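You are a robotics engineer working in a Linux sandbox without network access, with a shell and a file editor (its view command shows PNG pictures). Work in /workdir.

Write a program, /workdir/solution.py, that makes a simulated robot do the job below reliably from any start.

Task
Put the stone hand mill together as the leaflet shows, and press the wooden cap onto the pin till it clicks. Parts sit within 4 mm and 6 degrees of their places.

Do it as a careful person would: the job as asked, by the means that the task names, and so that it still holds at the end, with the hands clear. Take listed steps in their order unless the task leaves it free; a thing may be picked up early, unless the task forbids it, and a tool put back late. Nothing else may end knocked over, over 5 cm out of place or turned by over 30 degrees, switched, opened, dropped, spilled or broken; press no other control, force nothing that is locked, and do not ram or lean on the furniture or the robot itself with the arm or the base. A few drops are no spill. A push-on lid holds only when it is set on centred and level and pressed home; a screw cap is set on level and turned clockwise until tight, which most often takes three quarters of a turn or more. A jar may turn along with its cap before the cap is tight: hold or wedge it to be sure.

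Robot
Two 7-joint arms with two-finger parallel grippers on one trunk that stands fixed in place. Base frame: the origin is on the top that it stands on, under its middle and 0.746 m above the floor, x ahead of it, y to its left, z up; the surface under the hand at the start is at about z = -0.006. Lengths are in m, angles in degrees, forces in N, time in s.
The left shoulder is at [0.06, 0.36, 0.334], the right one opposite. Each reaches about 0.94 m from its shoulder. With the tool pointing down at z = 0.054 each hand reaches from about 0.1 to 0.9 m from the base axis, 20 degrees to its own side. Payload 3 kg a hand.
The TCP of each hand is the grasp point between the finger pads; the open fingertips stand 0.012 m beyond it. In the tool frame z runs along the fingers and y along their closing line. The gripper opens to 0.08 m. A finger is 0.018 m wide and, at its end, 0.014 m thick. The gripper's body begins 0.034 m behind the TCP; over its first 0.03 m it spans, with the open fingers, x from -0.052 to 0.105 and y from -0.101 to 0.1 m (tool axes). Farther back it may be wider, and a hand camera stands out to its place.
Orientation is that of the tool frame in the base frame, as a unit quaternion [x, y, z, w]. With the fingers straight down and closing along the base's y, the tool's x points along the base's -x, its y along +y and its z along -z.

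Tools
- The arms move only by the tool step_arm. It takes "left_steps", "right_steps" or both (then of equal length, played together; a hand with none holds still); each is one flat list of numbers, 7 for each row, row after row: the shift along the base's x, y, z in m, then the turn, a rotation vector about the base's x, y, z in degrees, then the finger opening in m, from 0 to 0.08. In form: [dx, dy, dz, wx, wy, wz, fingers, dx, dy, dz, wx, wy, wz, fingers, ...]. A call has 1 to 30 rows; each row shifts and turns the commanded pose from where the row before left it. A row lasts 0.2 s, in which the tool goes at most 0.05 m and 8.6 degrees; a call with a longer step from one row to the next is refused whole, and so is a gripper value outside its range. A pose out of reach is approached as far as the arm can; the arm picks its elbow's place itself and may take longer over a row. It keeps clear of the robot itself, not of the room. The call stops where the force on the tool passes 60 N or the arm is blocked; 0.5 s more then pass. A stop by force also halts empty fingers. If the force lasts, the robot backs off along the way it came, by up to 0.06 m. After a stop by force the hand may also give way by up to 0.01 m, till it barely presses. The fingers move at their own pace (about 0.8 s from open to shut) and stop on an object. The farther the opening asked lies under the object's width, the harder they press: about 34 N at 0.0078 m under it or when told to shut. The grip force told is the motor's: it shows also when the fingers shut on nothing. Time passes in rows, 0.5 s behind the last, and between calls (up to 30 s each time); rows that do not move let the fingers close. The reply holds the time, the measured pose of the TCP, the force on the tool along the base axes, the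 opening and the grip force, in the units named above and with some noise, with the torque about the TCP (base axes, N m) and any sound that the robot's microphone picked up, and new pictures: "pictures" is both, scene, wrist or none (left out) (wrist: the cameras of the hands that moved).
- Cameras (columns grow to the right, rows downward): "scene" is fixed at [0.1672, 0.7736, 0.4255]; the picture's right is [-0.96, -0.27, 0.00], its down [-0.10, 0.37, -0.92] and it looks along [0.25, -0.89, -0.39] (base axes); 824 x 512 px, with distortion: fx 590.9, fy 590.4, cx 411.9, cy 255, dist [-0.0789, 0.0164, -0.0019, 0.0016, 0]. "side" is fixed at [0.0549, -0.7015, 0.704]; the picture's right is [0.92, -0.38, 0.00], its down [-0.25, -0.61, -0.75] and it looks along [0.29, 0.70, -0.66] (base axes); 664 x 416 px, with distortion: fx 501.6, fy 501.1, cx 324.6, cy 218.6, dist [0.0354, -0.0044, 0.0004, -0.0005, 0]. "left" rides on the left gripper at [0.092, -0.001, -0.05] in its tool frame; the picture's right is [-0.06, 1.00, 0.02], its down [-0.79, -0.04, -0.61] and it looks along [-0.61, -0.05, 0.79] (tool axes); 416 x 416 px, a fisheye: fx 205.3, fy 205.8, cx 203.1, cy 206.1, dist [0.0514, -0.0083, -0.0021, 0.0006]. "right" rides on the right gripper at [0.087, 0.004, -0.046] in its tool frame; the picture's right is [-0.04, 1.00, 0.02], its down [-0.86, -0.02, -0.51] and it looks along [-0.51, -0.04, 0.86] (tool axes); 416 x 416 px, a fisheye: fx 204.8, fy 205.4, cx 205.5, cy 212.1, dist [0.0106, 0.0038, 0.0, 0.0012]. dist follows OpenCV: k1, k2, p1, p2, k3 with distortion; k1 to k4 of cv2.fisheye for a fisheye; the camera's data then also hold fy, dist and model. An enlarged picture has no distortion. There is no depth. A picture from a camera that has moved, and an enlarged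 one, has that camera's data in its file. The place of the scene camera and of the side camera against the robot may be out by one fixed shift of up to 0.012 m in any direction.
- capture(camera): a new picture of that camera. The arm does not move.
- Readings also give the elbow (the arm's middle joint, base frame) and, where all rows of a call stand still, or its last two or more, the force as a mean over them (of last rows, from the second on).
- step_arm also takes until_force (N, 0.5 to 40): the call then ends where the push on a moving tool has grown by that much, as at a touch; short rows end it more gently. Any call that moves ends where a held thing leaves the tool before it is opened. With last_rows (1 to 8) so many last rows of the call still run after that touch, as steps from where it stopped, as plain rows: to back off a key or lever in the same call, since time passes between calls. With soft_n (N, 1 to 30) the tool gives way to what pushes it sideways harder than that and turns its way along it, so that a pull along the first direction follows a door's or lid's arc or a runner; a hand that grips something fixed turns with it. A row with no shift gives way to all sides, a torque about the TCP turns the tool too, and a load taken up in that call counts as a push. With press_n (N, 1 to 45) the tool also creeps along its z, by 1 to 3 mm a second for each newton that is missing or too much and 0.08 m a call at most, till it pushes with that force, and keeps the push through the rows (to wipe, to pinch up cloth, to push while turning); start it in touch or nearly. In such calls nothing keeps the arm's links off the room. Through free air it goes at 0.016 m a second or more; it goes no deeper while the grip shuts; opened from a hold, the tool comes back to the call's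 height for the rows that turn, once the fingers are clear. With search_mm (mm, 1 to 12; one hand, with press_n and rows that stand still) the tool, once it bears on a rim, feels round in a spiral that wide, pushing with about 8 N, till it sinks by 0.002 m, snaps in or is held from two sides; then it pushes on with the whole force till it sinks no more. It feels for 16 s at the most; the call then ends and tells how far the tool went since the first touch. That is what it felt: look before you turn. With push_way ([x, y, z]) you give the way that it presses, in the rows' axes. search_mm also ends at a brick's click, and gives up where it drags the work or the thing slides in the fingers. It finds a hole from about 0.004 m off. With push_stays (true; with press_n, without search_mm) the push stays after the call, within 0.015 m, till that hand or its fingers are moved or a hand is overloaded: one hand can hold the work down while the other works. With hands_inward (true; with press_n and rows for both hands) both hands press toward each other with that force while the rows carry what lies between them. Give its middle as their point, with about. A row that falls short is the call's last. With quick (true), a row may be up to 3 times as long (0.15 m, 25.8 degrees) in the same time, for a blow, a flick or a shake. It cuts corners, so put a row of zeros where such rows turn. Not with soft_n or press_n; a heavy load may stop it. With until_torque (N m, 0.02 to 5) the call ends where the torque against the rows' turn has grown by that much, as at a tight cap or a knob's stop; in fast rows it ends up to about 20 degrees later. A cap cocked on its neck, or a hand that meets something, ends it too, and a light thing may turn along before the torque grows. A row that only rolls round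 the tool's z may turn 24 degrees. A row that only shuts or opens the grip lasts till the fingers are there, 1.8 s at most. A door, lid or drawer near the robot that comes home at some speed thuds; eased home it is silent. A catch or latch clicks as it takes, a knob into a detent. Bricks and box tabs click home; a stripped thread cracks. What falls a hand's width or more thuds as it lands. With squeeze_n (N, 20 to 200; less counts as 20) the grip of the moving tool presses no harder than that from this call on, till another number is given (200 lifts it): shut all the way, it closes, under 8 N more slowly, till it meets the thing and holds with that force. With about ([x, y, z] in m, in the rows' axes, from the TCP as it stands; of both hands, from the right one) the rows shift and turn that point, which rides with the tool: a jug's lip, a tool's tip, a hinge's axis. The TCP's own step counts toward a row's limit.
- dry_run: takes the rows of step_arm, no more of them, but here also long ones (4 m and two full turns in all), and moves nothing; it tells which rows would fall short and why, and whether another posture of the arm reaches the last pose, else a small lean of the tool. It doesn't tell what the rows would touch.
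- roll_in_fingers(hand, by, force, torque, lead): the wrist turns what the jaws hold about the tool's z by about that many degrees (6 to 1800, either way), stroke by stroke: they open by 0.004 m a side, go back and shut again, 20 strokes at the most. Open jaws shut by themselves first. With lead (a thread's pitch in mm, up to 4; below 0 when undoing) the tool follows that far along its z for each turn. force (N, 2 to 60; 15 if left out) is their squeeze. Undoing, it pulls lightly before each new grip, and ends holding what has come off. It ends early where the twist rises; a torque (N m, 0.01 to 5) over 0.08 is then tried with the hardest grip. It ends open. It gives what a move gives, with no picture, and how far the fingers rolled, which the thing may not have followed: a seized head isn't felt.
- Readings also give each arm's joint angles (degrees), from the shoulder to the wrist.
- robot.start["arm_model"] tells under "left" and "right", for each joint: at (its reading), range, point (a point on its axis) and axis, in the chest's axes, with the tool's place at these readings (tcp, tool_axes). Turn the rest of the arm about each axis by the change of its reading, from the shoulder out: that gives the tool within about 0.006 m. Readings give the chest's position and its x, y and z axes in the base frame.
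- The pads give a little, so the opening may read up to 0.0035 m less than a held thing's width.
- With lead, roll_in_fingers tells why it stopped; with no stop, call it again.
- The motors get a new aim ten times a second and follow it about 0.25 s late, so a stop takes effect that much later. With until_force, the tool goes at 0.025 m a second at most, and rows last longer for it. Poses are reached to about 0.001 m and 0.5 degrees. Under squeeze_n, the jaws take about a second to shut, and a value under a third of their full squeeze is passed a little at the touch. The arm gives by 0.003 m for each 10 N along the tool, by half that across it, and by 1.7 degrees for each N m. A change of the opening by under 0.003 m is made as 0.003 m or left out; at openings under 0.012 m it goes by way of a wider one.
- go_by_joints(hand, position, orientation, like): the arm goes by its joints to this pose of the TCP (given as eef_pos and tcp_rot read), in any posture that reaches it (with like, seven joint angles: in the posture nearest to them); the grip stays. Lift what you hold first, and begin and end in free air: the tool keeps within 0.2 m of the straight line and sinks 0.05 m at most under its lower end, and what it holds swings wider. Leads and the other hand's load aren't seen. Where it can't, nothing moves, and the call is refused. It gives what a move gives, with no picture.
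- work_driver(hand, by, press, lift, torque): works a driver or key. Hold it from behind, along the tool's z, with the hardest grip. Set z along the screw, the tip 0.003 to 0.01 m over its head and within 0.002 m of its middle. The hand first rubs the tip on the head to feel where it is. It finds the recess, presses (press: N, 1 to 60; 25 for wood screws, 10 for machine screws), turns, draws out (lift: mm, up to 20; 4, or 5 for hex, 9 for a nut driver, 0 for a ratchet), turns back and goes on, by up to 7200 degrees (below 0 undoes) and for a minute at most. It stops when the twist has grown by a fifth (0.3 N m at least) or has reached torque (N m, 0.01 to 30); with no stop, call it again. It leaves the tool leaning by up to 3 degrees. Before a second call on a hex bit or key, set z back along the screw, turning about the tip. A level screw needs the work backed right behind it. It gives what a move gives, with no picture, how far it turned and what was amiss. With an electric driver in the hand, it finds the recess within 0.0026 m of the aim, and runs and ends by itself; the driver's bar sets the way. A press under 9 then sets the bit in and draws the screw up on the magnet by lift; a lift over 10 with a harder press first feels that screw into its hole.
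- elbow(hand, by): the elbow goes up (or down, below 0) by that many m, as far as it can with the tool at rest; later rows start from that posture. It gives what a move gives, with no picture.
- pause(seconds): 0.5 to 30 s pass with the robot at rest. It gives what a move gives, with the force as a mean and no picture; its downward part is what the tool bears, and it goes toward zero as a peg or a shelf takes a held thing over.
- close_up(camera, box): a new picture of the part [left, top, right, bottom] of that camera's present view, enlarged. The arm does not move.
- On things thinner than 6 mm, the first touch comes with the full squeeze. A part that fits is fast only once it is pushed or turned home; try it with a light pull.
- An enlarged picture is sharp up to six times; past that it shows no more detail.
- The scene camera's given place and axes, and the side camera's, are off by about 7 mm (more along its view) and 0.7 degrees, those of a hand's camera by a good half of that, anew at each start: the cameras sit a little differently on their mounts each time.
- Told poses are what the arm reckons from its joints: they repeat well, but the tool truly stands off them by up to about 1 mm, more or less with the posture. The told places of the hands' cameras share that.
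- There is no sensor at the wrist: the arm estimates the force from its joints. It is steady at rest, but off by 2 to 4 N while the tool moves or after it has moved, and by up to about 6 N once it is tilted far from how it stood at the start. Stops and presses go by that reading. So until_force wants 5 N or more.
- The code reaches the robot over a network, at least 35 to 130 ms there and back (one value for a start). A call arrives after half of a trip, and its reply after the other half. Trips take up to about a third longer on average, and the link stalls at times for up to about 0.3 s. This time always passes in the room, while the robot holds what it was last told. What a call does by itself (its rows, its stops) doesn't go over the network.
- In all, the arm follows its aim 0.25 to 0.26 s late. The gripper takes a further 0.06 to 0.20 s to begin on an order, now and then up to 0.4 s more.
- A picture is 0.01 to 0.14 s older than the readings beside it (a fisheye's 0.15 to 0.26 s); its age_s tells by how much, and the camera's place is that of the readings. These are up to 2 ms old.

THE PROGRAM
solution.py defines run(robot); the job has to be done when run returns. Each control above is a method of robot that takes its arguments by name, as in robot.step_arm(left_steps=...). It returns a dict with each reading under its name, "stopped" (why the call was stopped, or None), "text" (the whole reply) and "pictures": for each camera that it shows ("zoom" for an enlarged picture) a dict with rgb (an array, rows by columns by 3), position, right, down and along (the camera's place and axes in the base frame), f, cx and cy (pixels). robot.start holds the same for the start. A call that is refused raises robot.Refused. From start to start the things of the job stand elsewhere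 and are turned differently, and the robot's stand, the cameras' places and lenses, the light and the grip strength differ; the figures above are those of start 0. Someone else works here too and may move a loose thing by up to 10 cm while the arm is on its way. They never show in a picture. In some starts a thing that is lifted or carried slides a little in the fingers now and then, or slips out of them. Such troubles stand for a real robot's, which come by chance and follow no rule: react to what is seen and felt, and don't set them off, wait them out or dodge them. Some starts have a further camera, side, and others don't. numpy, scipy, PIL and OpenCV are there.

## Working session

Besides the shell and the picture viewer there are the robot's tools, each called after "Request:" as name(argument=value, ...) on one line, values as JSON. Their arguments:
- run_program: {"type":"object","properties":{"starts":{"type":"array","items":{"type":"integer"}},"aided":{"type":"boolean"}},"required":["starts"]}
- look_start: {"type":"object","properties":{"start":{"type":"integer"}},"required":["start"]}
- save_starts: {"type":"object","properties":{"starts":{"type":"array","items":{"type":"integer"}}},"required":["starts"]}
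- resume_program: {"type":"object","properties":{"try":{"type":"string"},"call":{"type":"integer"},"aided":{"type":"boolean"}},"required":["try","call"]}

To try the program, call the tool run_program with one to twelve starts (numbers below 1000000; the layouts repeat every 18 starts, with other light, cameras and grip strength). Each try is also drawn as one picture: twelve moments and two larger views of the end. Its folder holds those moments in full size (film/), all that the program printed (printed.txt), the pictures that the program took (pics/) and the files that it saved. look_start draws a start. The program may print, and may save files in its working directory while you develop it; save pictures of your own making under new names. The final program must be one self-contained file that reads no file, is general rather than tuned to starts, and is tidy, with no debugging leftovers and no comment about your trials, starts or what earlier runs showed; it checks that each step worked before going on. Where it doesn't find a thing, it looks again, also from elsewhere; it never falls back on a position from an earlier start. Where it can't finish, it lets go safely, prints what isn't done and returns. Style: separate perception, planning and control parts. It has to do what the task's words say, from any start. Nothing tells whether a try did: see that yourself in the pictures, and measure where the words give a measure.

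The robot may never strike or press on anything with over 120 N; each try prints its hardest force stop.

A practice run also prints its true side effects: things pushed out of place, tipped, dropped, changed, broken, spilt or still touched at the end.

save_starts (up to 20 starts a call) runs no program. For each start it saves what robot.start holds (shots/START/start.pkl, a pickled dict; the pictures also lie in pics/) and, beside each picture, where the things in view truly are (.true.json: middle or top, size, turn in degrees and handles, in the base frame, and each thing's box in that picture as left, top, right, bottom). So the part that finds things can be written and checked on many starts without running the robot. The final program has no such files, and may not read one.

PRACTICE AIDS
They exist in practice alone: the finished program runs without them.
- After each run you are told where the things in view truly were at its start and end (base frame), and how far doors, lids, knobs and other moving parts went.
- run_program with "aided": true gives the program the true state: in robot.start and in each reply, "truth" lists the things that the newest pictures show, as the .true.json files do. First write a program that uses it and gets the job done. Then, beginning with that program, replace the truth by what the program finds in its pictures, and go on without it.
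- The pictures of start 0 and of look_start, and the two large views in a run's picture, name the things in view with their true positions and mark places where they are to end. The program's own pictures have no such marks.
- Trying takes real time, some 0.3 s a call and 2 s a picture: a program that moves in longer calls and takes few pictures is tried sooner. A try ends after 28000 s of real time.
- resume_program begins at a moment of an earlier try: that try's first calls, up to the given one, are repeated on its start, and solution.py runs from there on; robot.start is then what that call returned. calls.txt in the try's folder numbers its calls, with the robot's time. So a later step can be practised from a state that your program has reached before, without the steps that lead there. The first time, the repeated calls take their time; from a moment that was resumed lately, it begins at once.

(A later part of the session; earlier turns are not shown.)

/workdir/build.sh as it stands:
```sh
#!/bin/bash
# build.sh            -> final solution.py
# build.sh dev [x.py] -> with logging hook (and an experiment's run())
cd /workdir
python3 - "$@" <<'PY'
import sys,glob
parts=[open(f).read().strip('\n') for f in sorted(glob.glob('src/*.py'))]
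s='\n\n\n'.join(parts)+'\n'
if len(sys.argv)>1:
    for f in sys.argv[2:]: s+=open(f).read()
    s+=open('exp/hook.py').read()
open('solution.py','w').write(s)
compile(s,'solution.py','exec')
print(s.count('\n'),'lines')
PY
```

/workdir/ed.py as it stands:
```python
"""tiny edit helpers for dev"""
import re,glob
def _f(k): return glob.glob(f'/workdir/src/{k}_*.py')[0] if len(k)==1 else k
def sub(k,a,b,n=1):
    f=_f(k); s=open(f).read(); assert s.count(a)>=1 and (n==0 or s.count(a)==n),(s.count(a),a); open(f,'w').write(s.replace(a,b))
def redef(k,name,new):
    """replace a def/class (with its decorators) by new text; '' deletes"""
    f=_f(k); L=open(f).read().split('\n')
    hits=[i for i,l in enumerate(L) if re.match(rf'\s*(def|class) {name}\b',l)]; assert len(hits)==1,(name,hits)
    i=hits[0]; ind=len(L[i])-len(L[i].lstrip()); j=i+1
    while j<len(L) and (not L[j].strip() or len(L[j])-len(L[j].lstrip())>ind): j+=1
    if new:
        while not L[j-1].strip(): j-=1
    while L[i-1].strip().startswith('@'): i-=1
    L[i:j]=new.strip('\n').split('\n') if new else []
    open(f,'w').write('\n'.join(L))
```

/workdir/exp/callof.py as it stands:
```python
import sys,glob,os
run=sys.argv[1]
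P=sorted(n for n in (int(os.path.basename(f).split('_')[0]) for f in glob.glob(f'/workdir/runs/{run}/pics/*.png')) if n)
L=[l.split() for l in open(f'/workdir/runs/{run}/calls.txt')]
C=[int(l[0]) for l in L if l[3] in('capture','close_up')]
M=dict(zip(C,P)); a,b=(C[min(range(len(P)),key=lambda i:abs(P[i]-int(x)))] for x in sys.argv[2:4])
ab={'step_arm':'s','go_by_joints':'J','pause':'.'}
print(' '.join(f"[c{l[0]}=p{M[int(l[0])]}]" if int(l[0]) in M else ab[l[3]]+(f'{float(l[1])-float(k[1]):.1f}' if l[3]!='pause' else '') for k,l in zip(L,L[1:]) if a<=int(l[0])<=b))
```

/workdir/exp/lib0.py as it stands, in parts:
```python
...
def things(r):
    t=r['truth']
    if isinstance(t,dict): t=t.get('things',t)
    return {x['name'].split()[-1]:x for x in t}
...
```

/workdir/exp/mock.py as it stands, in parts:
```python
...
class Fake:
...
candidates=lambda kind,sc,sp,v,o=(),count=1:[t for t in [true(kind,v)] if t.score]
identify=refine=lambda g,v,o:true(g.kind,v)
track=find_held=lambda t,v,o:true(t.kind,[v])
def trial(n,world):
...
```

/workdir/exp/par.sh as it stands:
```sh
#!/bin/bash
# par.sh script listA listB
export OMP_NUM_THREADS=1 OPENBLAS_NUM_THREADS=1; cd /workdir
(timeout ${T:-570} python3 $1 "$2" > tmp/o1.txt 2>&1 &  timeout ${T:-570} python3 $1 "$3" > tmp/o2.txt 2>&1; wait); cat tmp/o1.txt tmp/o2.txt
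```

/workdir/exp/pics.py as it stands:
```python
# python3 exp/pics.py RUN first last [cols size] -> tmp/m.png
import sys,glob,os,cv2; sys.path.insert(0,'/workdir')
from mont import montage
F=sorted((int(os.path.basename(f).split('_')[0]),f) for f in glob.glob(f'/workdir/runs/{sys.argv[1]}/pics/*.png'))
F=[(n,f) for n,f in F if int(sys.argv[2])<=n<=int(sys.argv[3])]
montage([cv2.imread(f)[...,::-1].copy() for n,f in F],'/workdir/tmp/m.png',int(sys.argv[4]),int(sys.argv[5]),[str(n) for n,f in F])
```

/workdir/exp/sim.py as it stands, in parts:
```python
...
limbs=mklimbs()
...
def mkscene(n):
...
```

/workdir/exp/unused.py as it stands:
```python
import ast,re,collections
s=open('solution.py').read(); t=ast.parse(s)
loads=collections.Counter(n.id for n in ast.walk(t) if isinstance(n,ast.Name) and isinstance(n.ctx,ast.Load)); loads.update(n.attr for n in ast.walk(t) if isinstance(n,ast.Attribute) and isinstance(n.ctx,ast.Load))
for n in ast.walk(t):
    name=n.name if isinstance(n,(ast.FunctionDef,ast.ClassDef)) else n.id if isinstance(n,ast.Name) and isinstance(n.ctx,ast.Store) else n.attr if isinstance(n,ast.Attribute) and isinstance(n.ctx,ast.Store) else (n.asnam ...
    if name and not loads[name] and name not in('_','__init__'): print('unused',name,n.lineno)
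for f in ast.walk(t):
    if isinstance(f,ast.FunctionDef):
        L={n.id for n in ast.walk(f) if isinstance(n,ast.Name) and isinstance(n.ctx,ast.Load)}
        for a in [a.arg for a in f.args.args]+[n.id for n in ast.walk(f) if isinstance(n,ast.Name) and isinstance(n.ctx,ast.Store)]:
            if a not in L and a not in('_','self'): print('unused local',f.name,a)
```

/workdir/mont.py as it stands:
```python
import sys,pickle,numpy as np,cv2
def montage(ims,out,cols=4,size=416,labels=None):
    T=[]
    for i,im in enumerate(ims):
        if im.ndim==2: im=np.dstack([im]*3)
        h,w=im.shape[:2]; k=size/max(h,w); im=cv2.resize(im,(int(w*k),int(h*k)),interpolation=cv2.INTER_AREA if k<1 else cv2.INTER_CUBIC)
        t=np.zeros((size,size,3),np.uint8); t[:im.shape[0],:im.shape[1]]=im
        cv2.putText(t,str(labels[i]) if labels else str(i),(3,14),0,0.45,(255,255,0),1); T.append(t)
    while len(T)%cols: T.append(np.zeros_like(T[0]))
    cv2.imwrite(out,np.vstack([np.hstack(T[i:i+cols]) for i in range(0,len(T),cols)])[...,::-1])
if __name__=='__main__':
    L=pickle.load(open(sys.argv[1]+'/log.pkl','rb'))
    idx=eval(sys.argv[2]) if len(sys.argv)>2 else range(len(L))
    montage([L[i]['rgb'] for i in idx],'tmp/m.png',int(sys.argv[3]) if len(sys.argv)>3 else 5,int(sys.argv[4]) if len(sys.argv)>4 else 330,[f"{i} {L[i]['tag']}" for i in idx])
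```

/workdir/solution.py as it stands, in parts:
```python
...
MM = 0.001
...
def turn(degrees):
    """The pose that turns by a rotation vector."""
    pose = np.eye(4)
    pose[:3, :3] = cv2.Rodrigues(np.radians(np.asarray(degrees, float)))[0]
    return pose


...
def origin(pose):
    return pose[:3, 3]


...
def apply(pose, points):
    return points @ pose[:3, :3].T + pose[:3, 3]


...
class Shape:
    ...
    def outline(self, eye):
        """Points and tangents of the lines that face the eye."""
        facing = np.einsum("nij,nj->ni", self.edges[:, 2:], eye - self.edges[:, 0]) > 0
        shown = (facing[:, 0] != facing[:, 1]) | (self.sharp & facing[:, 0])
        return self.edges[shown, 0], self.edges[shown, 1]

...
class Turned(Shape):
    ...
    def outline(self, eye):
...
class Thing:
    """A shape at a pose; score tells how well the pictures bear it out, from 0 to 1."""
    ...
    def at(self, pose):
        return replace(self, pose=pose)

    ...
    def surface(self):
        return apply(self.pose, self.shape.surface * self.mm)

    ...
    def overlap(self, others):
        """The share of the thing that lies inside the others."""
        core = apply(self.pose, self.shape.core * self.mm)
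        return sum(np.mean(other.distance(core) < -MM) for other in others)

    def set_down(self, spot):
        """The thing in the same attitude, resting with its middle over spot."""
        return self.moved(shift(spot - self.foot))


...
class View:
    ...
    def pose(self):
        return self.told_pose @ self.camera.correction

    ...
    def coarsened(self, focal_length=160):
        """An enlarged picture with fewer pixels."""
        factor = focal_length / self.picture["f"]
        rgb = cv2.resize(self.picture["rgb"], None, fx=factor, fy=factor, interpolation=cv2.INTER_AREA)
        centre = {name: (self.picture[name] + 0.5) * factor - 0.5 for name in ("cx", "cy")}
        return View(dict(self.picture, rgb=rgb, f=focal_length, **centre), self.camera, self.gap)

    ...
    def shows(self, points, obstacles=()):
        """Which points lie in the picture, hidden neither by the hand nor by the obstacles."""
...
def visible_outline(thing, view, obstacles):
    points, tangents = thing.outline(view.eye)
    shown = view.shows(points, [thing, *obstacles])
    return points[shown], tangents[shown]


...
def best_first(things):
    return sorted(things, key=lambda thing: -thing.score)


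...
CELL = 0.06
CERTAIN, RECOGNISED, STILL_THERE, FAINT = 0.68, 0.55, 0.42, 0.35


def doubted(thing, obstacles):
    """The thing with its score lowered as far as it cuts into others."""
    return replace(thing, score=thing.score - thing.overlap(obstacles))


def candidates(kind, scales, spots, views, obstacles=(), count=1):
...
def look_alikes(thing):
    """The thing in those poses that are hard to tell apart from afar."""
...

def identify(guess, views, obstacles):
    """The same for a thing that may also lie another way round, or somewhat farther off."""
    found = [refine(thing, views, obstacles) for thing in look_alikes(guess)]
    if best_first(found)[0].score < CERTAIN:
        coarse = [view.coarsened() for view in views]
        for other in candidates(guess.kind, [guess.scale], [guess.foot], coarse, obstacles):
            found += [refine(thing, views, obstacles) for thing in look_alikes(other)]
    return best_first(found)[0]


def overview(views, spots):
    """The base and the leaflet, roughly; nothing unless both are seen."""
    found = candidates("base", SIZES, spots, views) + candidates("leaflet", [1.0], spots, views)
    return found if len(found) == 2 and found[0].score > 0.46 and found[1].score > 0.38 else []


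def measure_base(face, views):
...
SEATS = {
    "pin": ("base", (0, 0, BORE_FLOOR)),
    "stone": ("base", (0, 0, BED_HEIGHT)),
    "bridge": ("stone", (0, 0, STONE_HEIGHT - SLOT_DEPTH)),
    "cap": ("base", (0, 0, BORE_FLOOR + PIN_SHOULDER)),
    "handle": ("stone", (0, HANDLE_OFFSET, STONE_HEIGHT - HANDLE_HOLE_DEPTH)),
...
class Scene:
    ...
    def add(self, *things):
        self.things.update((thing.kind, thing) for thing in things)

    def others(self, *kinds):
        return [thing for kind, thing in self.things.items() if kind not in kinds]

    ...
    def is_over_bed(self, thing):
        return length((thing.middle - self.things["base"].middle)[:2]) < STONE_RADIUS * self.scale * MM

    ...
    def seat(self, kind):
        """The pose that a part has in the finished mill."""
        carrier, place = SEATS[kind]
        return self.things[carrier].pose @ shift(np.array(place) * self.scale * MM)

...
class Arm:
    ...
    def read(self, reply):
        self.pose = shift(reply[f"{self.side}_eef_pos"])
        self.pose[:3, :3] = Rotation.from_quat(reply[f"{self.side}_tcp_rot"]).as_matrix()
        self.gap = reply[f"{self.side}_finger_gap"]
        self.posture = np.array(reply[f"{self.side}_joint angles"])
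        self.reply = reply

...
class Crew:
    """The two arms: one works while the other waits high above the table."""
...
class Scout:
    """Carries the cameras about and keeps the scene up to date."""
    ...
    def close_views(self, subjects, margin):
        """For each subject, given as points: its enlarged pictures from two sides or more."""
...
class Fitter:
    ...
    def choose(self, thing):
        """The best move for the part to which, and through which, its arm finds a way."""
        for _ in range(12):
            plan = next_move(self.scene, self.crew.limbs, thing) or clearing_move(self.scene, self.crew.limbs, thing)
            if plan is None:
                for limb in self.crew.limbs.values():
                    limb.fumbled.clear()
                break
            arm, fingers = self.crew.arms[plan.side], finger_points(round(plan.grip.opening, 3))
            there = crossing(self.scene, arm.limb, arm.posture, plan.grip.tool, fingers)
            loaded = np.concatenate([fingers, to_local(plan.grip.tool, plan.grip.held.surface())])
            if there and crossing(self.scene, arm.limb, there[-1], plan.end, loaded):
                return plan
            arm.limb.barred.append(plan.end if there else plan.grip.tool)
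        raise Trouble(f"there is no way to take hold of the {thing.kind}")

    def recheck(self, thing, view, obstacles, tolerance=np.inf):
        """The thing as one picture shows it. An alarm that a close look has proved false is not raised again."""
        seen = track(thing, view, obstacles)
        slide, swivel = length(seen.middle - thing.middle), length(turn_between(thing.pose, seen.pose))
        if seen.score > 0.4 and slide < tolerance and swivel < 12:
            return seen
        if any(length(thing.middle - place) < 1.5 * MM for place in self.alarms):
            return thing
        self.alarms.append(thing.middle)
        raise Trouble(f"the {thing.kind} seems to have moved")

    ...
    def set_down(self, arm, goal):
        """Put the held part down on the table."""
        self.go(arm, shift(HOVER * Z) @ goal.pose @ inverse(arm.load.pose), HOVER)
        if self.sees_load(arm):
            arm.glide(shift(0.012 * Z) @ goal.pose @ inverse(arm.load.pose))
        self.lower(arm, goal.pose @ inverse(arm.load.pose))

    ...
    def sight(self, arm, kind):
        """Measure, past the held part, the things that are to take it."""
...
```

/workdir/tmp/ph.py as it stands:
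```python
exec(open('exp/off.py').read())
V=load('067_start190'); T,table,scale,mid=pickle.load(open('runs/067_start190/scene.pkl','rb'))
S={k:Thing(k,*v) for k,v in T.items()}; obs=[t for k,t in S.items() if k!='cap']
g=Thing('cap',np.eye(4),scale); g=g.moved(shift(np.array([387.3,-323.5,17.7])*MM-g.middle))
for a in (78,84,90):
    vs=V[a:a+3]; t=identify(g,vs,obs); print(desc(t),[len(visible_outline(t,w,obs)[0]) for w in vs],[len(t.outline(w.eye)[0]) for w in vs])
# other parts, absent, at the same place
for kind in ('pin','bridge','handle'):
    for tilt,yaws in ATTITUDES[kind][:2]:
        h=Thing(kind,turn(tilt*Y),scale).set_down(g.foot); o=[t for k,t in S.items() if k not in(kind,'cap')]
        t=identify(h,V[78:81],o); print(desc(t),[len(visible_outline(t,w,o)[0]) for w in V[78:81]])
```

```bash
cd /workdir && cat > tmp/e14.py <<'E'
exec(open('ed.py').read())
redef('c','doubted','''def doubted(thing, obstacles):
    """The thing with its score lowered as far as it cuts into others, or into the table under the base."""
    sunk = sum(np.mean(thing.surface()[:, 2] < base.pose[2, 3] - 4 * MM) for base in obstacles if base.kind == "base")
    return replace(thing, score=thing.score - thing.overlap(obstacles) - sunk)
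''')
redef('c','identify','''def identify(guess, views, obstacles):
    """The same for a thing that may also lie another way round, or somewhat farther off.

    A short piece of outline fits many an edge, so a match counts for less if most of it is out of sight."""
    def matches(thing):
        for seen in (refine(alike, views, obstacles) for alike in look_alikes(thing)):
            shares = [view.shows(seen.outline(view.eye)[0], [seen, *obstacles]).mean() / len(views) for view in views]
            yield replace(seen, score=seen.score * min(sum(shares) / 0.45, 1))

    found = best_first(matches(guess))
    if found[0].score < CERTAIN:
        coarse = [view.coarsened() for view in views]
        for other in candidates(guess.kind, [guess.scale], [guess.foot], coarse, obstacles):
            found += matches(other)
    return best_first(found)[0]
''')
sub('f','''            if plan is None:
                for limb in self.crew.limbs.values():
                    limb.fumbled.clear()
                break
''','''            if plan is None:
                self.reconsider(thing)
                break
''')
sub('f','''    def recheck(self''','''    def reconsider(self, thing):
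        """With no grip left, allow the fumbled ones again, or else have the part sought anew."""
        if not any(limb.fumbled for limb in self.crew.limbs.values()) and not self.scene.is_over_bed(thing):
            del self.scene.things[thing.kind]
        for limb in self.crew.limbs.values():
            limb.fumbled.clear()

    def recheck(self''')
E
python3 tmp/e14.py && ./build.sh && diff tmp/final_v13.py solution.py; python3 tmp/ph.py
cat > tmp/shares.py <<'E'
import sys; A=sys.argv[1:]; sys.argv=sys.argv[:1]
exec(open('exp/mock.py').read())
W=mkscene(0); f=Fake(0,W); STEPS=[]; crew=Crew(f); crew.scene=W; sc=Scout(crew); b=W.things['base']; s=W.scale
def share(name,t):
    v=sc.close_views([t.surface()],0.014)[0]; o=W.others(t.kind)
    print(name,np.round([w.shows(t.outline(w.eye)[0],[t,*o]).mean() for w in v],2))
for k in ('base',*SEATS): share(k,W.things[k])
for ang in (0,90,180,270):
    p=origin(b.pose)+apply(turn(ang*Z),np.array([83,0,12])*b.mm)
    share(f'cap moat {ang}',Thing('cap',turn(ang*Z)@turn(90*Y),s).set_down(p))
    share(f'pin moat {ang}',Thing('pin',turn(ang*Z)@turn(90*X),s).set_down(p))
    share(f'bridge moat {ang}',Thing('bridge',turn((ang+90)*Z),s).set_down(p+0.008*Z))
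for k in SEATS:
    W.add(W.things[k].at(W.seat(k))); share('seated '+k,W.things[k]); share('  base',b); share('  pin',W.things['pin'])
E
python3 tmp/shares.py
```

```text
2333 lines
784,785c784,786
<     """The thing with its score lowered as far as it cuts into others."""
<     return replace(thing, score=thing.score - thing.overlap(obstacles))
---
>     """The thing with its score lowered as far as it cuts into others, or into the table under the base."""
>     sunk = sum(np.mean(thing.surface()[:, 2] < base.pose[2, 3] - 4 * MM) for base in obstacles if base.kind == "base")
>     return replace(thing, score=thing.score - thing.overlap(obstacles) - sunk)
819,821c820,829
<     """The same for a thing that may also lie another way round, or somewhat farther off."""
<     found = [refine(thing, views, obstacles) for thing in look_alikes(guess)]
<     if best_first(found)[0].score < CERTAIN:
---
>     """The same for a thing that may also lie another way round, or somewhat farther off.
> 
>     A short piece of outline fits many an edge, so a match counts for less if most of it is out of sight."""
>     def matches(thing):
>         for seen in (refine(alike, views, obstacles) for alike in look_alikes(thing)):
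>             shares = [view.shows(seen.outline(view.eye)[0], [seen, *obstacles]).mean() / len(views) for view in views]
>             yield replace(seen, score=seen.score * min(sum(shares) / 0.45, 1))
> 
>     found = best_first(matches(guess))
>     if found[0].score < CERTAIN:
824c832
<             found += [refine(thing, views, obstacles) for thing in look_alikes(other)]
---
>             found += matches(other)
2014,2015c2022
<                 for limb in self.crew.limbs.values():
<                     limb.fumbled.clear()
---
>                 self.reconsider(thing)
2023a2031,2037
> 
>     def reconsider(self, thing):
>         """With no grip left, allow the fumbled ones again, or else have the part sought anew."""
>         if not any(limb.fumbled for limb in self.crew.limbs.values()) and not self.scene.is_over_bed(thing):
>             del self.scene.things[thing.kind]
>         for limb in self.crew.limbs.values():
>             limb.fumbled.clear()
cap o=[ 358.5 -353.    15.7] mid=[ 357.4 -357.1   26.1] yaw=-33.1 tilt=21.9 s=1.0270 score=0.44 [33, 29, 29] [106, 114, 118]
cap o=[ 359.3 -345.4   19.3] mid=[ 355.1 -343.7   29.6] yaw=-34.9 tilt=23.4 s=1.0270 score=0.34 [39, 65, 25] [113, 106, 114]
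cap o=[ 360.3 -357.2   18.8] mid=[ 353.4 -352.7   26.5] yaw=132.3 tilt=47.2 s=1.0270 score=0.42 [32, 82, 11] [111, 116, 114]
pin o=[ 392.5 -331.2   92.5] mid=[ 388.2 -328.4   59.2] yaw=0.7 tilt=171.2 s=1.0270 score=0.10 [101, 101, 69]
pin o=[ 353.7 -323.2   11. ] mid=[ 387.2 -325.2   13.3] yaw=-2.0 tilt=86.0 s=1.0270 score=0.06 [164, 172, 176]
bridge o=[ 357.8 -344.9   34.7] mid=[ 357.4 -352.    29. ] yaw=2.9 tilt=128.9 s=1.0270 score=0.21 [64, 71, 35]
bridge o=[ 357.8 -344.9   34.7] mid=[ 357.4 -352.    29. ] yaw=2.9 tilt=128.9 s=1.0270 score=0.21 [64, 71, 35]
handle o=[ 393.5 -306.9   75.3] mid=[ 389.2 -339.6   41.5] yaw=-8.4 tilt=135.7 s=1.0270 score=0.19 [90, 70, 90]
handle o=[ 428.2 -331.4   22.9] mid=[ 381.2 -327.1   21.2] yaw=-14.7 tilt=92.0 s=1.0270 score=0.19 [130, 103, 107]
base [0.87 0.87 0.87]
pin [0.76 0.75 0.75]
stone [0.99 1.   0.99]
bridge [1. 1. 1.]
cap [1. 1. 1.]
handle [0.79 0.57 0.8 ]
cap moat 0 [0.55 0.6  1.  ]
pin moat 0 [0.97 0.78 0.64]
bridge moat 0 [0.74 0.79 0.87]
cap moat 90 [0.6  0.55 1.  ]
pin moat 90 [0.95 0.64 0.78]
bridge moat 90 [0.79 0.75 0.88]
cap moat 180 [1.   1.   0.58]
pin moat 180 [0.7  0.96 1.  ]
bridge moat 180 [0.86 0.87 0.76]
cap moat 270 [1.  1.  0.7]
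pin moat 270 [0.97 0.99 0.99]
bridge moat 270 [0.87 0.87 0.88]
seated pin [0.66 0.66 0.66]
  base [0.82 0.82 0.82]
  pin [0.66 0.66 0.66]
seated stone [0.98 0.98 0.98]
  base [0.44 0.43 0.44]
  pin [0.66 0.66 0.66]
seated bridge [0.94 0.79 0.8 ]
  base [0.36 0.36 0.33]
  pin [0.28 0.35 0.34]
seated cap [1. 1. 1.]
  base [0.33 0.36 0.36]
  pin [0.06 0.07 0.  ]
seated handle [0.63 0.64 0.63]
  base [0.36 0.36 0.32]
  pin [0.   0.07 0.06]
```

```bash
cd /workdir && cat > tmp/e15.py <<'E'
exec(open('ed.py').read())
sub('c','''            shares = [view.shows(seen.outline(view.eye)[0], [seen, *obstacles]).mean() / len(views) for view in views]
            yield replace(seen, score=seen.score * min(sum(shares) / 0.45, 1))''','''            shown = sum(len(visible_outline(seen, view, obstacles)[0]) / len(views) for view in views)
            yield replace(seen, score=seen.score * min(shown / AMPLE_OUTLINE, 1))''')
sub('c','''so a match counts for less if most of it is out of sight."""''','''so a match counts for less if little of it is in sight."""''')
sub('c','''CERTAIN, RECOGNISED, STILL_THERE, FAINT = 0.68, 0.55, 0.42, 0.35
''','''CERTAIN, RECOGNISED, STILL_THERE, FAINT = 0.68, 0.55, 0.42, 0.35
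AMPLE_OUTLINE = 50
''')
E
python3 tmp/e15.py && ./build.sh && python3 tmp/ph.py | cut -c1-12,70-; awk 'length>120{print FILENAME":"FNR}' src/*.py; python3 exp/unused.py
sed -i 's/^track=find_held=lambda t,v,o:true(t.kind,\[v\])/find_held=lambda t,v,o:true(t.kind,[v])\ndef track(t,v,o):\n    s=true(t.kind,[v]); return s if t.has_heading else replace(t.moved(shift(s.middle-t.middle)),score=s.score)/' exp/mock.py
timeout 400 exp/par.sh exp/mock.py "range(1,9,3)" "range(10,18,3)" 2>&1 | tail; rm -rf tmp/src_v14; cp -r src tmp/src_v14; cp solution.py tmp/final_v14.py
```

```text
2334 lines
cap o=[ 358.t=21.9 s=1.0270 score=0.44 [33, 29, 29] [106, 114, 118]
cap o=[ 359.t=23.4 s=1.0270 score=0.33 [39, 65, 25] [113, 106, 114]
cap o=[ 360.t=47.2 s=1.0270 score=0.44 [32, 82, 11] [111, 116, 114]
pin o=[ 392.171.2 s=1.0270 score=0.10 [101, 101, 69]
pin o=[ 353.=86.0 s=1.0270 score=0.06 [164, 172, 176]
bridge o=[ 3lt=128.9 s=1.0270 score=0.27 [64, 71, 35]
bridge o=[ 3lt=128.9 s=1.0270 score=0.27 [64, 71, 35]
handle o=[ 3ilt=135.7 s=1.0270 score=0.22 [90, 70, 90]
handle o=[ 4tilt=92.0 s=1.0270 score=0.19 [130, 103, 107]
unused run 2330
1 pL(12:1.0) sR(12:0.4) sR bR(25:0.8,1.0) cL(0:1.0) hL(12:1.0) | The mill is assembled. | [] 107p 295c 16s
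4 pR(12:1.0) sR(12:0.4) sR bR(25:0.7,1.0) cL(12:1.0) hL(12:1.0) | The mill is assembled. | [] 107p 296c 16s
7 pL(12:1.0) sR(12:0.4) sR bL bR bL(25:0.8,1.0) cL(0:1.0) hL(12:1.0) | The mill is assembled. | ['r edge@raise_hands', 'r edge@find_base/park'] 121p 366c 48s
10 pR(12:1.0) sL(12:0.4) sL bR(40:0.8,1.0) cR(12:1.0) hL hL(0:1.0) | The mill is assembled. | [] 114p 331c 22s
13 pL(12:1.0) sR(12:0.4) sR bL(40:0.9,1.0) cL(0:1.0) hL(12:1.0) | The mill is assembled. | [] 107p 298c 15s
16 pR(12:1.0) sR(12:0.4) sR bL(40:0.9,1.0) cR(0:1.0) hL(12:1.0) | The mill is assembled. | [] 107p 295c 10s
```

Request:
run_program(starts=[190,173])

```text
start 190: the program ran to its end; ended at 750 s after 478 calls; force stops 0; side effects: none; picture: runs/068_start190/film.png
truly, at the start (base frame, m): stone mill base middle [0.312, -0.088, 0.026], turned -93.0 degrees; steel pivot pin middle [0.363, -0.265, 0.04], turned 126.0 degrees; upper millstone middle [0.358, 0.152, 0.021], turned -26.0 degrees; wooden bridge middle [0.316, -0.463, 0.006], turned -32.0 degrees; wooden mill handle middle [0.177, -0.255, 0.009], turned 81.0 degrees; wooden pin cap middle [0.387, -0.323, 0.018], turned -103.0 degrees; hand mill leaflet middle [0.603, -0.1, 0.129], turned -100.0 degrees; beech socket board middle [0.313, -0.307, 0.009], turned -95.0 degrees; square beech board middle [0.322, 0.14, 0.001], turned -96.0 degrees
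truly, at the end (base frame, m): stone mill base middle [0.312, -0.088, 0.026], turned -93.0 degrees; steel pivot pin middle [0.312, -0.088, 0.065], turned 155.0 degrees; upper millstone middle [0.311, -0.089, 0.065], turned -47.0 degrees; wooden bridge middle [0.312, -0.088, 0.08], turned 133.0 degrees; wooden mill handle middle [0.349, -0.054, 0.105], turned 124.0 degrees; wooden pin cap middle [0.312, -0.088, 0.102], turned -88.0 degrees
The mill is assembled.

start 173: the program ran to its end; ended at 1394 s after 861 calls; force stops 1, the hardest at 60 N; side effects: none; picture: runs/068_start173/film.png
truly, at the start (base frame, m): stone mill base middle [0.294, 0.01, 0.023], turned -90.0 degrees; steel pivot pin middle [0.416, -0.241, 0.037], turned -62.0 degrees; upper millstone middle [0.301, 0.272, 0.019], turned -49.0 degrees; wooden bridge middle [0.421, -0.406, 0.009], turned -91.0 degrees; wooden mill handle middle [0.356, -0.317, 0.051], turned 125.0 degrees; wooden pin cap middle [0.199, -0.291, 0.005], turned 81.0 degrees; hand mill leaflet middle [0.604, -0.012, 0.126], turned -90.0 degrees; beech socket board middle [0.356, -0.268, 0.006], turned -111.0 degrees; square beech board middle [0.296, 0.273, -0.002], turned -74.0 degrees
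truly, at the end (base frame, m): stone mill base middle [0.294, 0.009, 0.023], turned -90.0 degrees; steel pivot pin middle [0.295, 0.009, 0.062], turned -153.0 degrees; upper millstone middle [0.295, 0.009, 0.062], turned 74.0 degrees; wooden bridge middle [0.295, 0.009, 0.077], turned 73.0 degrees; wooden mill handle middle [0.246, 0.024, 0.102], turned 170.0 degrees; wooden pin cap middle [0.295, 0.009, 0.098], turned 51.0 degrees
Trouble: the pin slipped out of the fingers.
Trouble: the stone slipped out of the fingers.
Trouble: the bridge slipped out of the fingers.
The mill is assembled.
```

View /workdir/runs/068_start173/film.png

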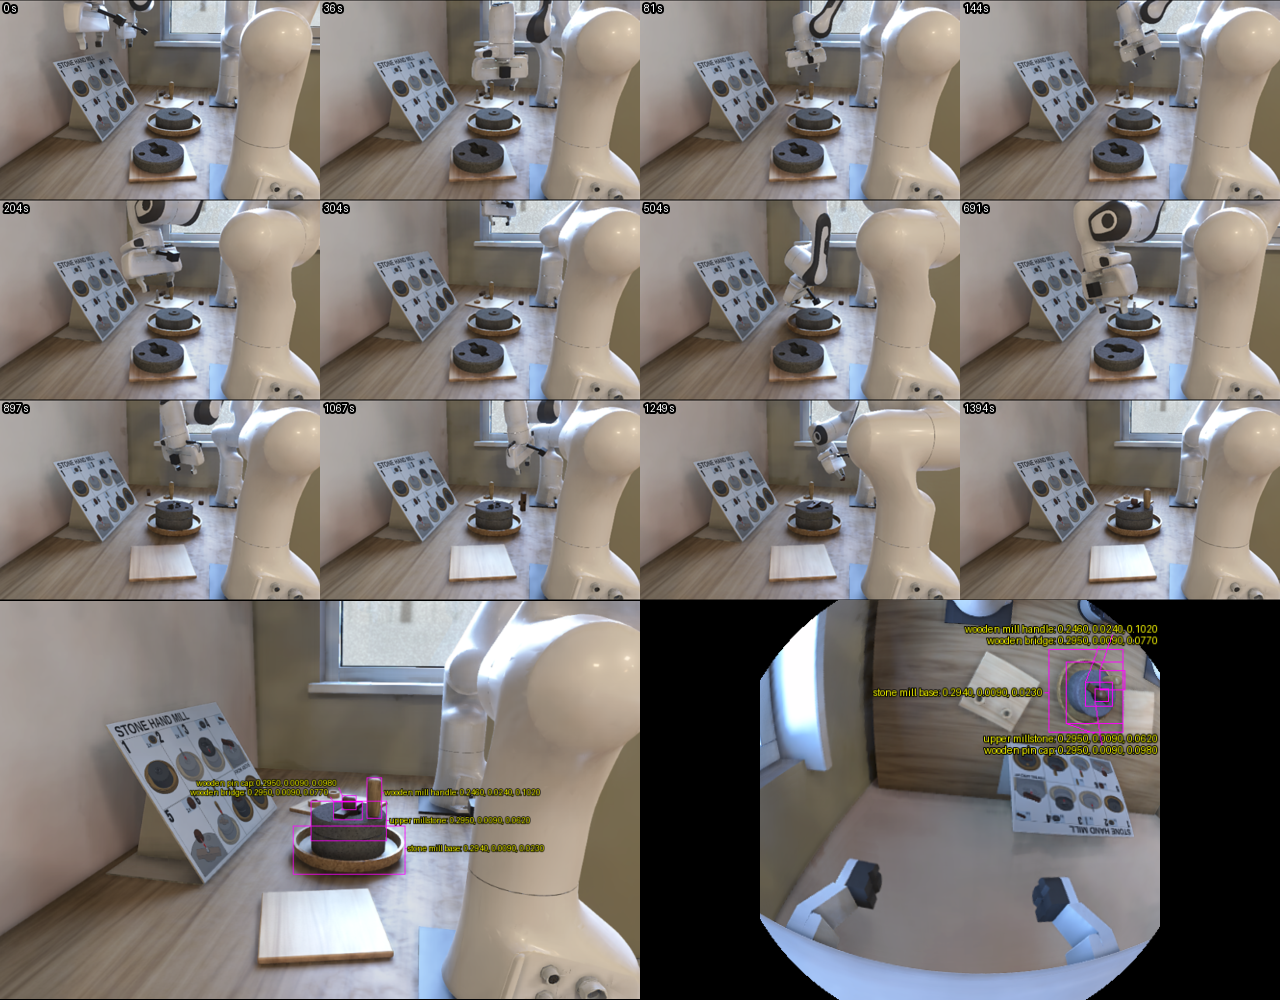

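```bash
cd /workdir; grep -v -E " s (step_arm|pause|close_up|capture|go_by_joints)$" runs/068_start173/calls.txt | head; python3 exp/callof.py 068_start173 180 1000 | sed 's/J[0-9.]* //g; s/ \. / /g; s/\. //g; s/\[c[0-9]*=/[/g' | head -c 6000
```

```text
[p178] s6.0 s1.6 [p187] s1.0 s6.0 [p192] s1.5 s1.6 s1.2 [p197] s2.2 s1.8 [p206] [p210] [p214] [p217] [p221] [p224] [p227] [p230] [p233] [p238] [p244] [p247] [p250] [p254] [p257] [p260] [p266] [p269] [p272] [p275] [p279] [p282] [p285] [p288] [p291] s26.5 s2.0 s3.5 s5.6 s1.4 s0.8 s1.7 s2.0 [p308] [p311] [p315] s15.6 s2.0 [p321] s1.0 s3.6 [p325] s1.9 s1.7 s1.2 [p330] s3.0 s1.4 [p337] s1.5 s1.2 s1.2 s1.4 s1.3 s1.0 s2.0 [p348] [p351] [p354] s5.8 s1.7 s2.2 [p362] s1.2 s3.7 [p366] s1.4 s1.6 s1.2 [p372] s2.5 s1.8 [p379] [p381] s2.2 s4.3 s1.2 s1.4 s1.6 s1.6 s1.9 [p392] [p394] [p397] [p400] [p403] [p405] s3.9 s1.8 [p414] s1.0 s5.5 [p419] s1.5 s1.7 s1.2 s1.3 [p427] s1.9 [p436] [p440] [p444] [p448] [p453] [p457] [p460] [p464] [p468] [p472] [p477] [p481] [p484] [p487] [p489] [p492] [p494] [p497] [p499] s4.4 s1.9 [p508] s1.1 s5.4 [p512] s2.1 s1.7 s1.5 s2.0 [p519] s2.2 s1.2 [p525] [p527] s1.5 s6.5 s1.4 s1.4 s1.4 s1.4 s1.7 [p539] [p541] [p545] [p547] [p550] [p552] s6.4 s1.6 [p559] s1.1 s5.0 [p563] s2.1 s4.6 s1.4 s1.4 s1.3 s1.4 s1.6 [p574] [p577] [p580] s7.2 s2.0 [p588] s1.0 s3.8 [p592] s1.4 s1.6 s1.4 [p598] s1.6 s1.2 s1.6 [p607] [p611] [p615] [p619] [p624] [p627] [p631] [p634] [p637] [p640] [p644] [p647] [p651] [p656] [p659] [p662] s15.6 s2.0 [p668] s1.0 s4.2 [p672] s1.5 s1.6 s1.3 [p679] s2.4 s2.0 [p686] s1.3 s2.5 s1.2 s1.4 s1.3 s1.4 s2.0 [p697] [p700] [p703] s31.4 s1.9 [p714] s0.9 s6.7 s1.5 [p719] s1.5 s1.7 s1.3 [p724] s2.5 s4.7 s2.0 [p732] s1.4 s2.2 s1.2 s1.4 s1.3 s1.6 s2.1 s1.6 [p744] [p748] [p751] s6.8 s2.0 [p759] s0.9 s3.5 [p763]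 s1.6 s1.8 s1.2 [p768] s2.1 s1.2 [p774] [p776] [p778] s1.6 s4.2 s1.3 s1.4 s1.2 s1.4 s1.6 [p789] [p793] [p796] s16.9 s2.0 [p805] s1.0 s4.6 [p809] s1.6 s1.6 s1.2 [p815] s2.1 s1.2 [p823] [p825] s1.2 s2.0 s1.2 s1.4 s1.3 s1.4 [p834] [p836] [p839] [p841] [p844] [p846] s7.2 s2.6 s1.8 s1.4 s1.0 s1.7 [p856] [p858] [p861] [p863] [p866] [p868] s8.6 s1.6 [p877] s1.0 s6.6 [p881] s1.6 s1.8 s1.3 [p886] s2.2 s1.4 [p892] [p894] s1.4 s3.8 s1.2 s1.5 s1.6 s1.4 [p903] [p905] [p908] [p910] [p913] [p915]
```

```bash
cd /workdir && python3 exp/callof.py 068_start173 846 856; python3 exp/callof.py 068_start173 419 436; python3 exp/callof.py 068_start173 291 308; cat > solution.py <<'E'
def run(robot):
    print([l for l in robot.start["text"].split("\n") if "force" in l or not l.startswith(("left", "right", "chest"))])
E
awk '$1>=790 && $1<=805' runs/068_start173/calls.txt
```

```text
[c790=p846] s7.2 J2.6 s2.6 s1.8 s1.4 s1.0 s1.7 J2.5 . [c800=p856]
[c378=p419] s1.5 s1.7 s1.2 s1.3 . . [c385=p427] s1.9 . J2.1 J1.8 J1.9 J1.8 . . [c394=p436]
[c257=p291] s26.5 J1.7 J1.7 J1.8 J1.6 s2.0 s3.5 s5.6 s1.4 s0.8 s1.7 s2.0 J2.4 . [c272=p308]
790 1280.6 s close_up
791 1287.8 s step_arm
792 1290.4 s go_by_joints
793 1293.0 s step_arm
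794 1294.8 s step_arm
795 1296.2 s step_arm
796 1297.2 s step_arm
797 1298.9 s step_arm
798 1301.4 s go_by_joints
799 1302.5 s pause
800 1302.6 s close_up
801 1303.8 s pause
802 1303.9 s close_up
803 1306.5 s go_by_joints
804 1307.6 s pause
805 1307.7 s close_up
```

Request:
resume_program(try="068_start173", call=796)

```text
start 173: the program ran to its end; ended at 1299 s after 0 calls; force stops 1, the hardest at 60 N; side effects: none; picture: runs/069_start173/film.png
truly, at the start (base frame, m): stone mill base middle [0.294, 0.01, 0.023], turned -90.0 degrees; steel pivot pin middle [0.416, -0.241, 0.037], turned -62.0 degrees; upper millstone middle [0.301, 0.272, 0.019], turned -49.0 degrees; wooden bridge middle [0.421, -0.406, 0.009], turned -91.0 degrees; wooden mill handle middle [0.356, -0.317, 0.051], turned 125.0 degrees; wooden pin cap middle [0.199, -0.291, 0.005], turned 81.0 degrees; hand mill leaflet middle [0.604, -0.012, 0.126], turned -90.0 degrees; beech socket board middle [0.356, -0.268, 0.006], turned -111.0 degrees; square beech board middle [0.296, 0.273, -0.002], turned -74.0 degrees
truly, at the end (base frame, m): stone mill base middle [0.294, 0.009, 0.023], turned -90.0 degrees; steel pivot pin middle [0.295, 0.009, 0.062], turned -153.0 degrees; upper millstone middle [0.295, 0.009, 0.062], turned 74.0 degrees; wooden bridge middle [0.295, 0.009, 0.077], turned 73.0 degrees; wooden mill handle middle [0.356, -0.317, 0.051], turned 125.0 degrees; wooden pin cap middle [0.295, 0.009, 0.099], turned 50.0 degrees; square beech board middle [0.296, 0.273, -0.002], turned -74.0 degrees; hand mill leaflet middle [0.604, -0.012, 0.126], turned -90.0 degrees; beech socket board middle [0.356, -0.268, 0.006], turned -111.0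 degrees
['clock: 1298.5', 'left_wrist_force: [-1.2, -0.5, -1.2]', 'left_gripper_force: 48.9', 'right_wrist_force: [0.4, 0.5, -0.8]', 'right_gripper_force: 0.0', 'stops so far: 1, the hardest at 60 N']
```

Request:
resume_program(try="068_start173", call=269)

```text
start 173: the program ran to its end; ended at 449 s after 0 calls; force stops 0; side effects: none; picture: runs/070_start173/film.png
truly, at the start (base frame, m): stone mill base middle [0.294, 0.01, 0.023], turned -90.0 degrees; steel pivot pin middle [0.416, -0.241, 0.037], turned -62.0 degrees; upper millstone middle [0.301, 0.272, 0.019], turned -49.0 degrees; wooden bridge middle [0.421, -0.406, 0.009], turned -91.0 degrees; wooden mill handle middle [0.356, -0.317, 0.051], turned 125.0 degrees; wooden pin cap middle [0.199, -0.291, 0.005], turned 81.0 degrees; hand mill leaflet middle [0.604, -0.012, 0.126], turned -90.0 degrees; beech socket board middle [0.356, -0.268, 0.006], turned -111.0 degrees; square beech board middle [0.296, 0.273, -0.002], turned -74.0 degrees
truly, at the end (base frame, m): stone mill base middle [0.294, 0.01, 0.023], turned -90.0 degrees; steel pivot pin middle [0.376, -0.093, 0.001], turned -75.0 degrees; upper millstone middle [0.301, 0.272, 0.019], turned -49.0 degrees; wooden bridge middle [0.421, -0.406, 0.009], turned -91.0 degrees; wooden mill handle middle [0.356, -0.317, 0.051], turned 125.0 degrees; wooden pin cap middle [0.199, -0.291, 0.005], turned 81.0 degrees; hand mill leaflet middle [0.604, -0.012, 0.126], turned -90.0 degrees; beech socket board middle [0.356, -0.268, 0.006], turned -111.0 degrees; square beech board middle [0.296, 0.273, -0.002], turned -74.0 degrees
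['clock: 449.1', 'left_wrist_force: [-0.4, 0.2, 0.2]', 'left_gripper_force: 0.0', 'right_wrist_force: [0.0, 0.7, 0.2]', 'right_gripper_force: 0.0']
```

```bash
cd /workdir && python3 exp/pics.py 068_start173 266 330 5 240
```

```text
(no output)
```

View /workdir/tmp/m.png

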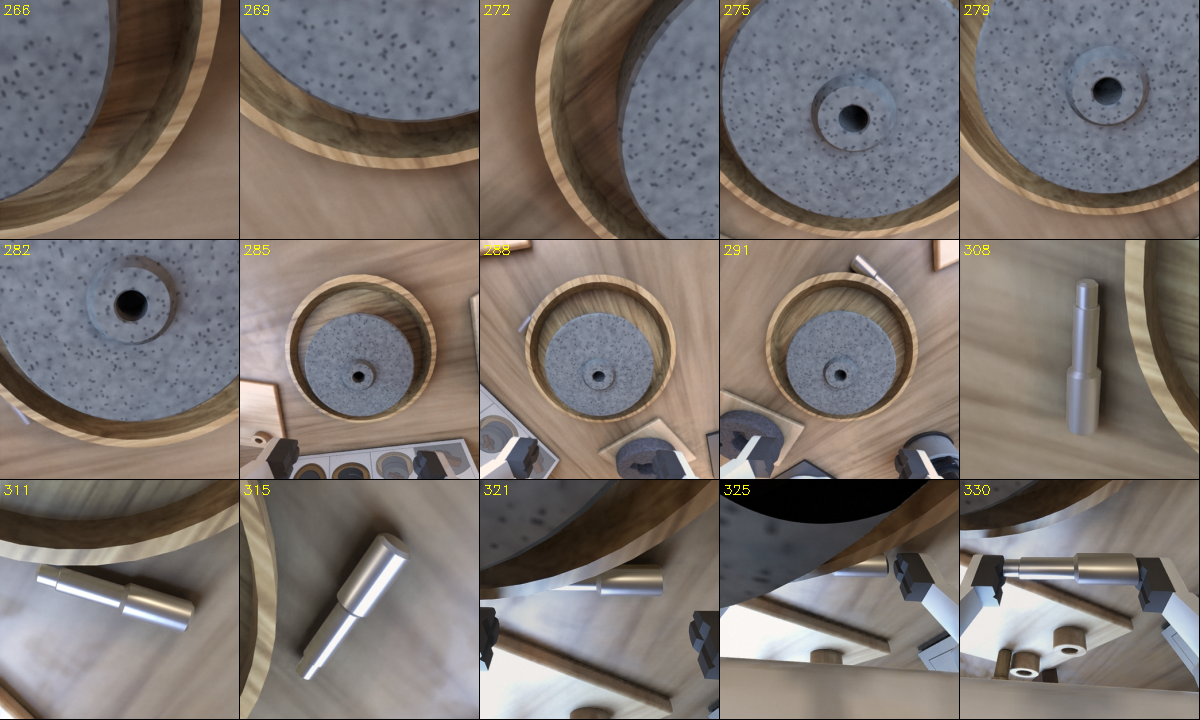

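Request:
resume_program(try="068_start173", call=378)

```text
start 173: the program ran to its end; ended at 621 s after 0 calls; force stops 1, the hardest at 60 N; side effects: the hand isn't clear of mill stone; picture: runs/071_start173/film.png
truly, at the start (base frame, m): stone mill base middle [0.294, 0.01, 0.023], turned -90.0 degrees; steel pivot pin middle [0.416, -0.241, 0.037], turned -62.0 degrees; upper millstone middle [0.301, 0.272, 0.019], turned -49.0 degrees; wooden bridge middle [0.421, -0.406, 0.009], turned -91.0 degrees; wooden mill handle middle [0.356, -0.317, 0.051], turned 125.0 degrees; wooden pin cap middle [0.199, -0.291, 0.005], turned 81.0 degrees; hand mill leaflet middle [0.604, -0.012, 0.126], turned -90.0 degrees; beech socket board middle [0.356, -0.268, 0.006], turned -111.0 degrees; square beech board middle [0.296, 0.273, -0.002], turned -74.0 degrees
truly, at the end (base frame, m): stone mill base middle [0.294, 0.009, 0.023], turned -90.0 degrees; steel pivot pin middle [0.294, 0.009, 0.062], turned -155.0 degrees; upper millstone middle [0.301, 0.272, 0.019], turned -49.0 degrees; wooden bridge middle [0.421, -0.406, 0.009], turned -91.0 degrees; wooden mill handle middle [0.356, -0.317, 0.051], turned 125.0 degrees; wooden pin cap middle [0.199, -0.291, 0.005], turned 81.0 degrees; square beech board middle [0.296, 0.273, -0.002], turned -74.0 degrees; hand mill leaflet middle [0.604, -0.012, 0.126], turned -90.0 degrees
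['0.68 times; it has an f, cx and cy of its own']
```

Request:
resume_program(try="068_start173", call=386)

```text
start 173: the program ran to its end; ended at 631 s after 0 calls; force stops 0; side effects: mill stone is still touched; picture: runs/072_start173/film.png
truly, at the start (base frame, m): stone mill base middle [0.294, 0.01, 0.023], turned -90.0 degrees; steel pivot pin middle [0.416, -0.241, 0.037], turned -62.0 degrees; upper millstone middle [0.301, 0.272, 0.019], turned -49.0 degrees; wooden bridge middle [0.421, -0.406, 0.009], turned -91.0 degrees; wooden mill handle middle [0.356, -0.317, 0.051], turned 125.0 degrees; wooden pin cap middle [0.199, -0.291, 0.005], turned 81.0 degrees; hand mill leaflet middle [0.604, -0.012, 0.126], turned -90.0 degrees; beech socket board middle [0.356, -0.268, 0.006], turned -111.0 degrees; square beech board middle [0.296, 0.273, -0.002], turned -74.0 degrees
truly, at the end (base frame, m): stone mill base middle [0.294, 0.009, 0.023], turned -90.0 degrees; steel pivot pin middle [0.294, 0.009, 0.062], turned -155.0 degrees; upper millstone middle [0.302, 0.272, 0.134], turned -49.0 degrees; wooden bridge middle [0.421, -0.406, 0.009], turned -91.0 degrees; wooden mill handle middle [0.356, -0.317, 0.051], turned 125.0 degrees; wooden pin cap middle [0.199, -0.291, 0.005], turned 81.0 degrees; square beech board middle [0.296, 0.273, -0.002], turned -74.0 degrees; hand mill leaflet middle [0.604, -0.012, 0.126], turned -90.0 degrees
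['clock: 631.1', 'left_wrist_force: [0.5, -0.5, -0.4]', 'left_gripper_force: 0.0', 'right_wrist_force: [-0.7, 1.5, -12.7]', 'right_gripper_force: 63.4', 'stops so far: 1, the hardest at 60 N']
```

```bash
cd /workdir && python3 exp/callof.py 068_start173 499 574;  python3 exp/callof.py 068_start173 662 751
```

```text
[c455=p499] s4.4 J1.9 J1.7 J2.7 J2.5 s1.9 . [c463=p508] s1.1 s5.4 . [c467=p512] s2.1 s1.7 s1.5 s2.0 . . [c474=p519] s2.2 J2.0 J2.0 s1.2 . [c480=p525] . [c482=p527] s1.5 s6.5 s1.4 s1.4 s1.4 s1.4 s1.7 J2.0 . . [c493=p539] . [c495=p541] J2.6 . . [c499=p545] . [c501=p547] J2.6 . [c504=p550] . [c506=p552] s6.4 J2.1 J2.0 s1.6 . [c512=p559] s1.1 s5.0 . [c516=p563] s2.1 s4.6 s1.4 s1.4 s1.3 s1.4 s1.6 J2.1 . . [c527=p574]
[c612=p662] s15.6 J2.2 J2.2 s2.0 . [c618=p668] s1.0 s4.2 . [c622=p672] s1.5 s1.6 s1.3 . . [c628=p679] s2.4 J2.4 J2.3 s2.0 . . [c635=p686] s1.3 s2.5 s1.2 s1.4 s1.3 s1.4 s2.0 J2.0 J2.0 . [c646=p697] J2.6 . [c649=p700] J2.7 . [c652=p703] s31.4 J1.8 J1.8 J2.4 J2.4 J2.3 s1.9 . . [c662=p714] s0.9 s6.7 s1.5 . [c667=p719] s1.5 s1.7 s1.3 . [c672=p724] s2.5 s4.7 J2.9 J2.4 s2.0 . [c679=p732] s1.4 s2.2 s1.2 s1.4 s1.3 s1.6 s2.1 J2.5 s1.6 . [c690=p744] J2.6 . . [c694=p748] J2.6 . [c697=p751]
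```

```bash
cd /workdir && python3 exp/callof.py 068_start173 315 392; python3 exp/pics.py 068_start173 337 392 5 240
```

```text
[c279=p315] s15.6 J2.2 s2.0 . [c284=p321] s1.0 s3.6 . [c288=p325] s1.9 s1.7 s1.2 . [c293=p330] s3.0 J2.3 J2.4 s1.4 . [c299=p337] s1.5 s1.2 s1.2 s1.4 s1.3 s1.0 s2.0 J2.2 . . [c310=p348] J2.6 . [c313=p351] J2.6 . [c316=p354] s5.8 s1.7 J2.0 s2.2 . . [c323=p362] s1.2 s3.7 . [c327=p366] s1.4 s1.6 s1.2 . . [c333=p372] s2.5 J2.5 J2.5 s1.8 . [c339=p379] . [c341=p381] s2.2 s4.3 s1.2 s1.4 s1.6 s1.6 s1.9 J2.0 J1.9 . [c352=p392]
```

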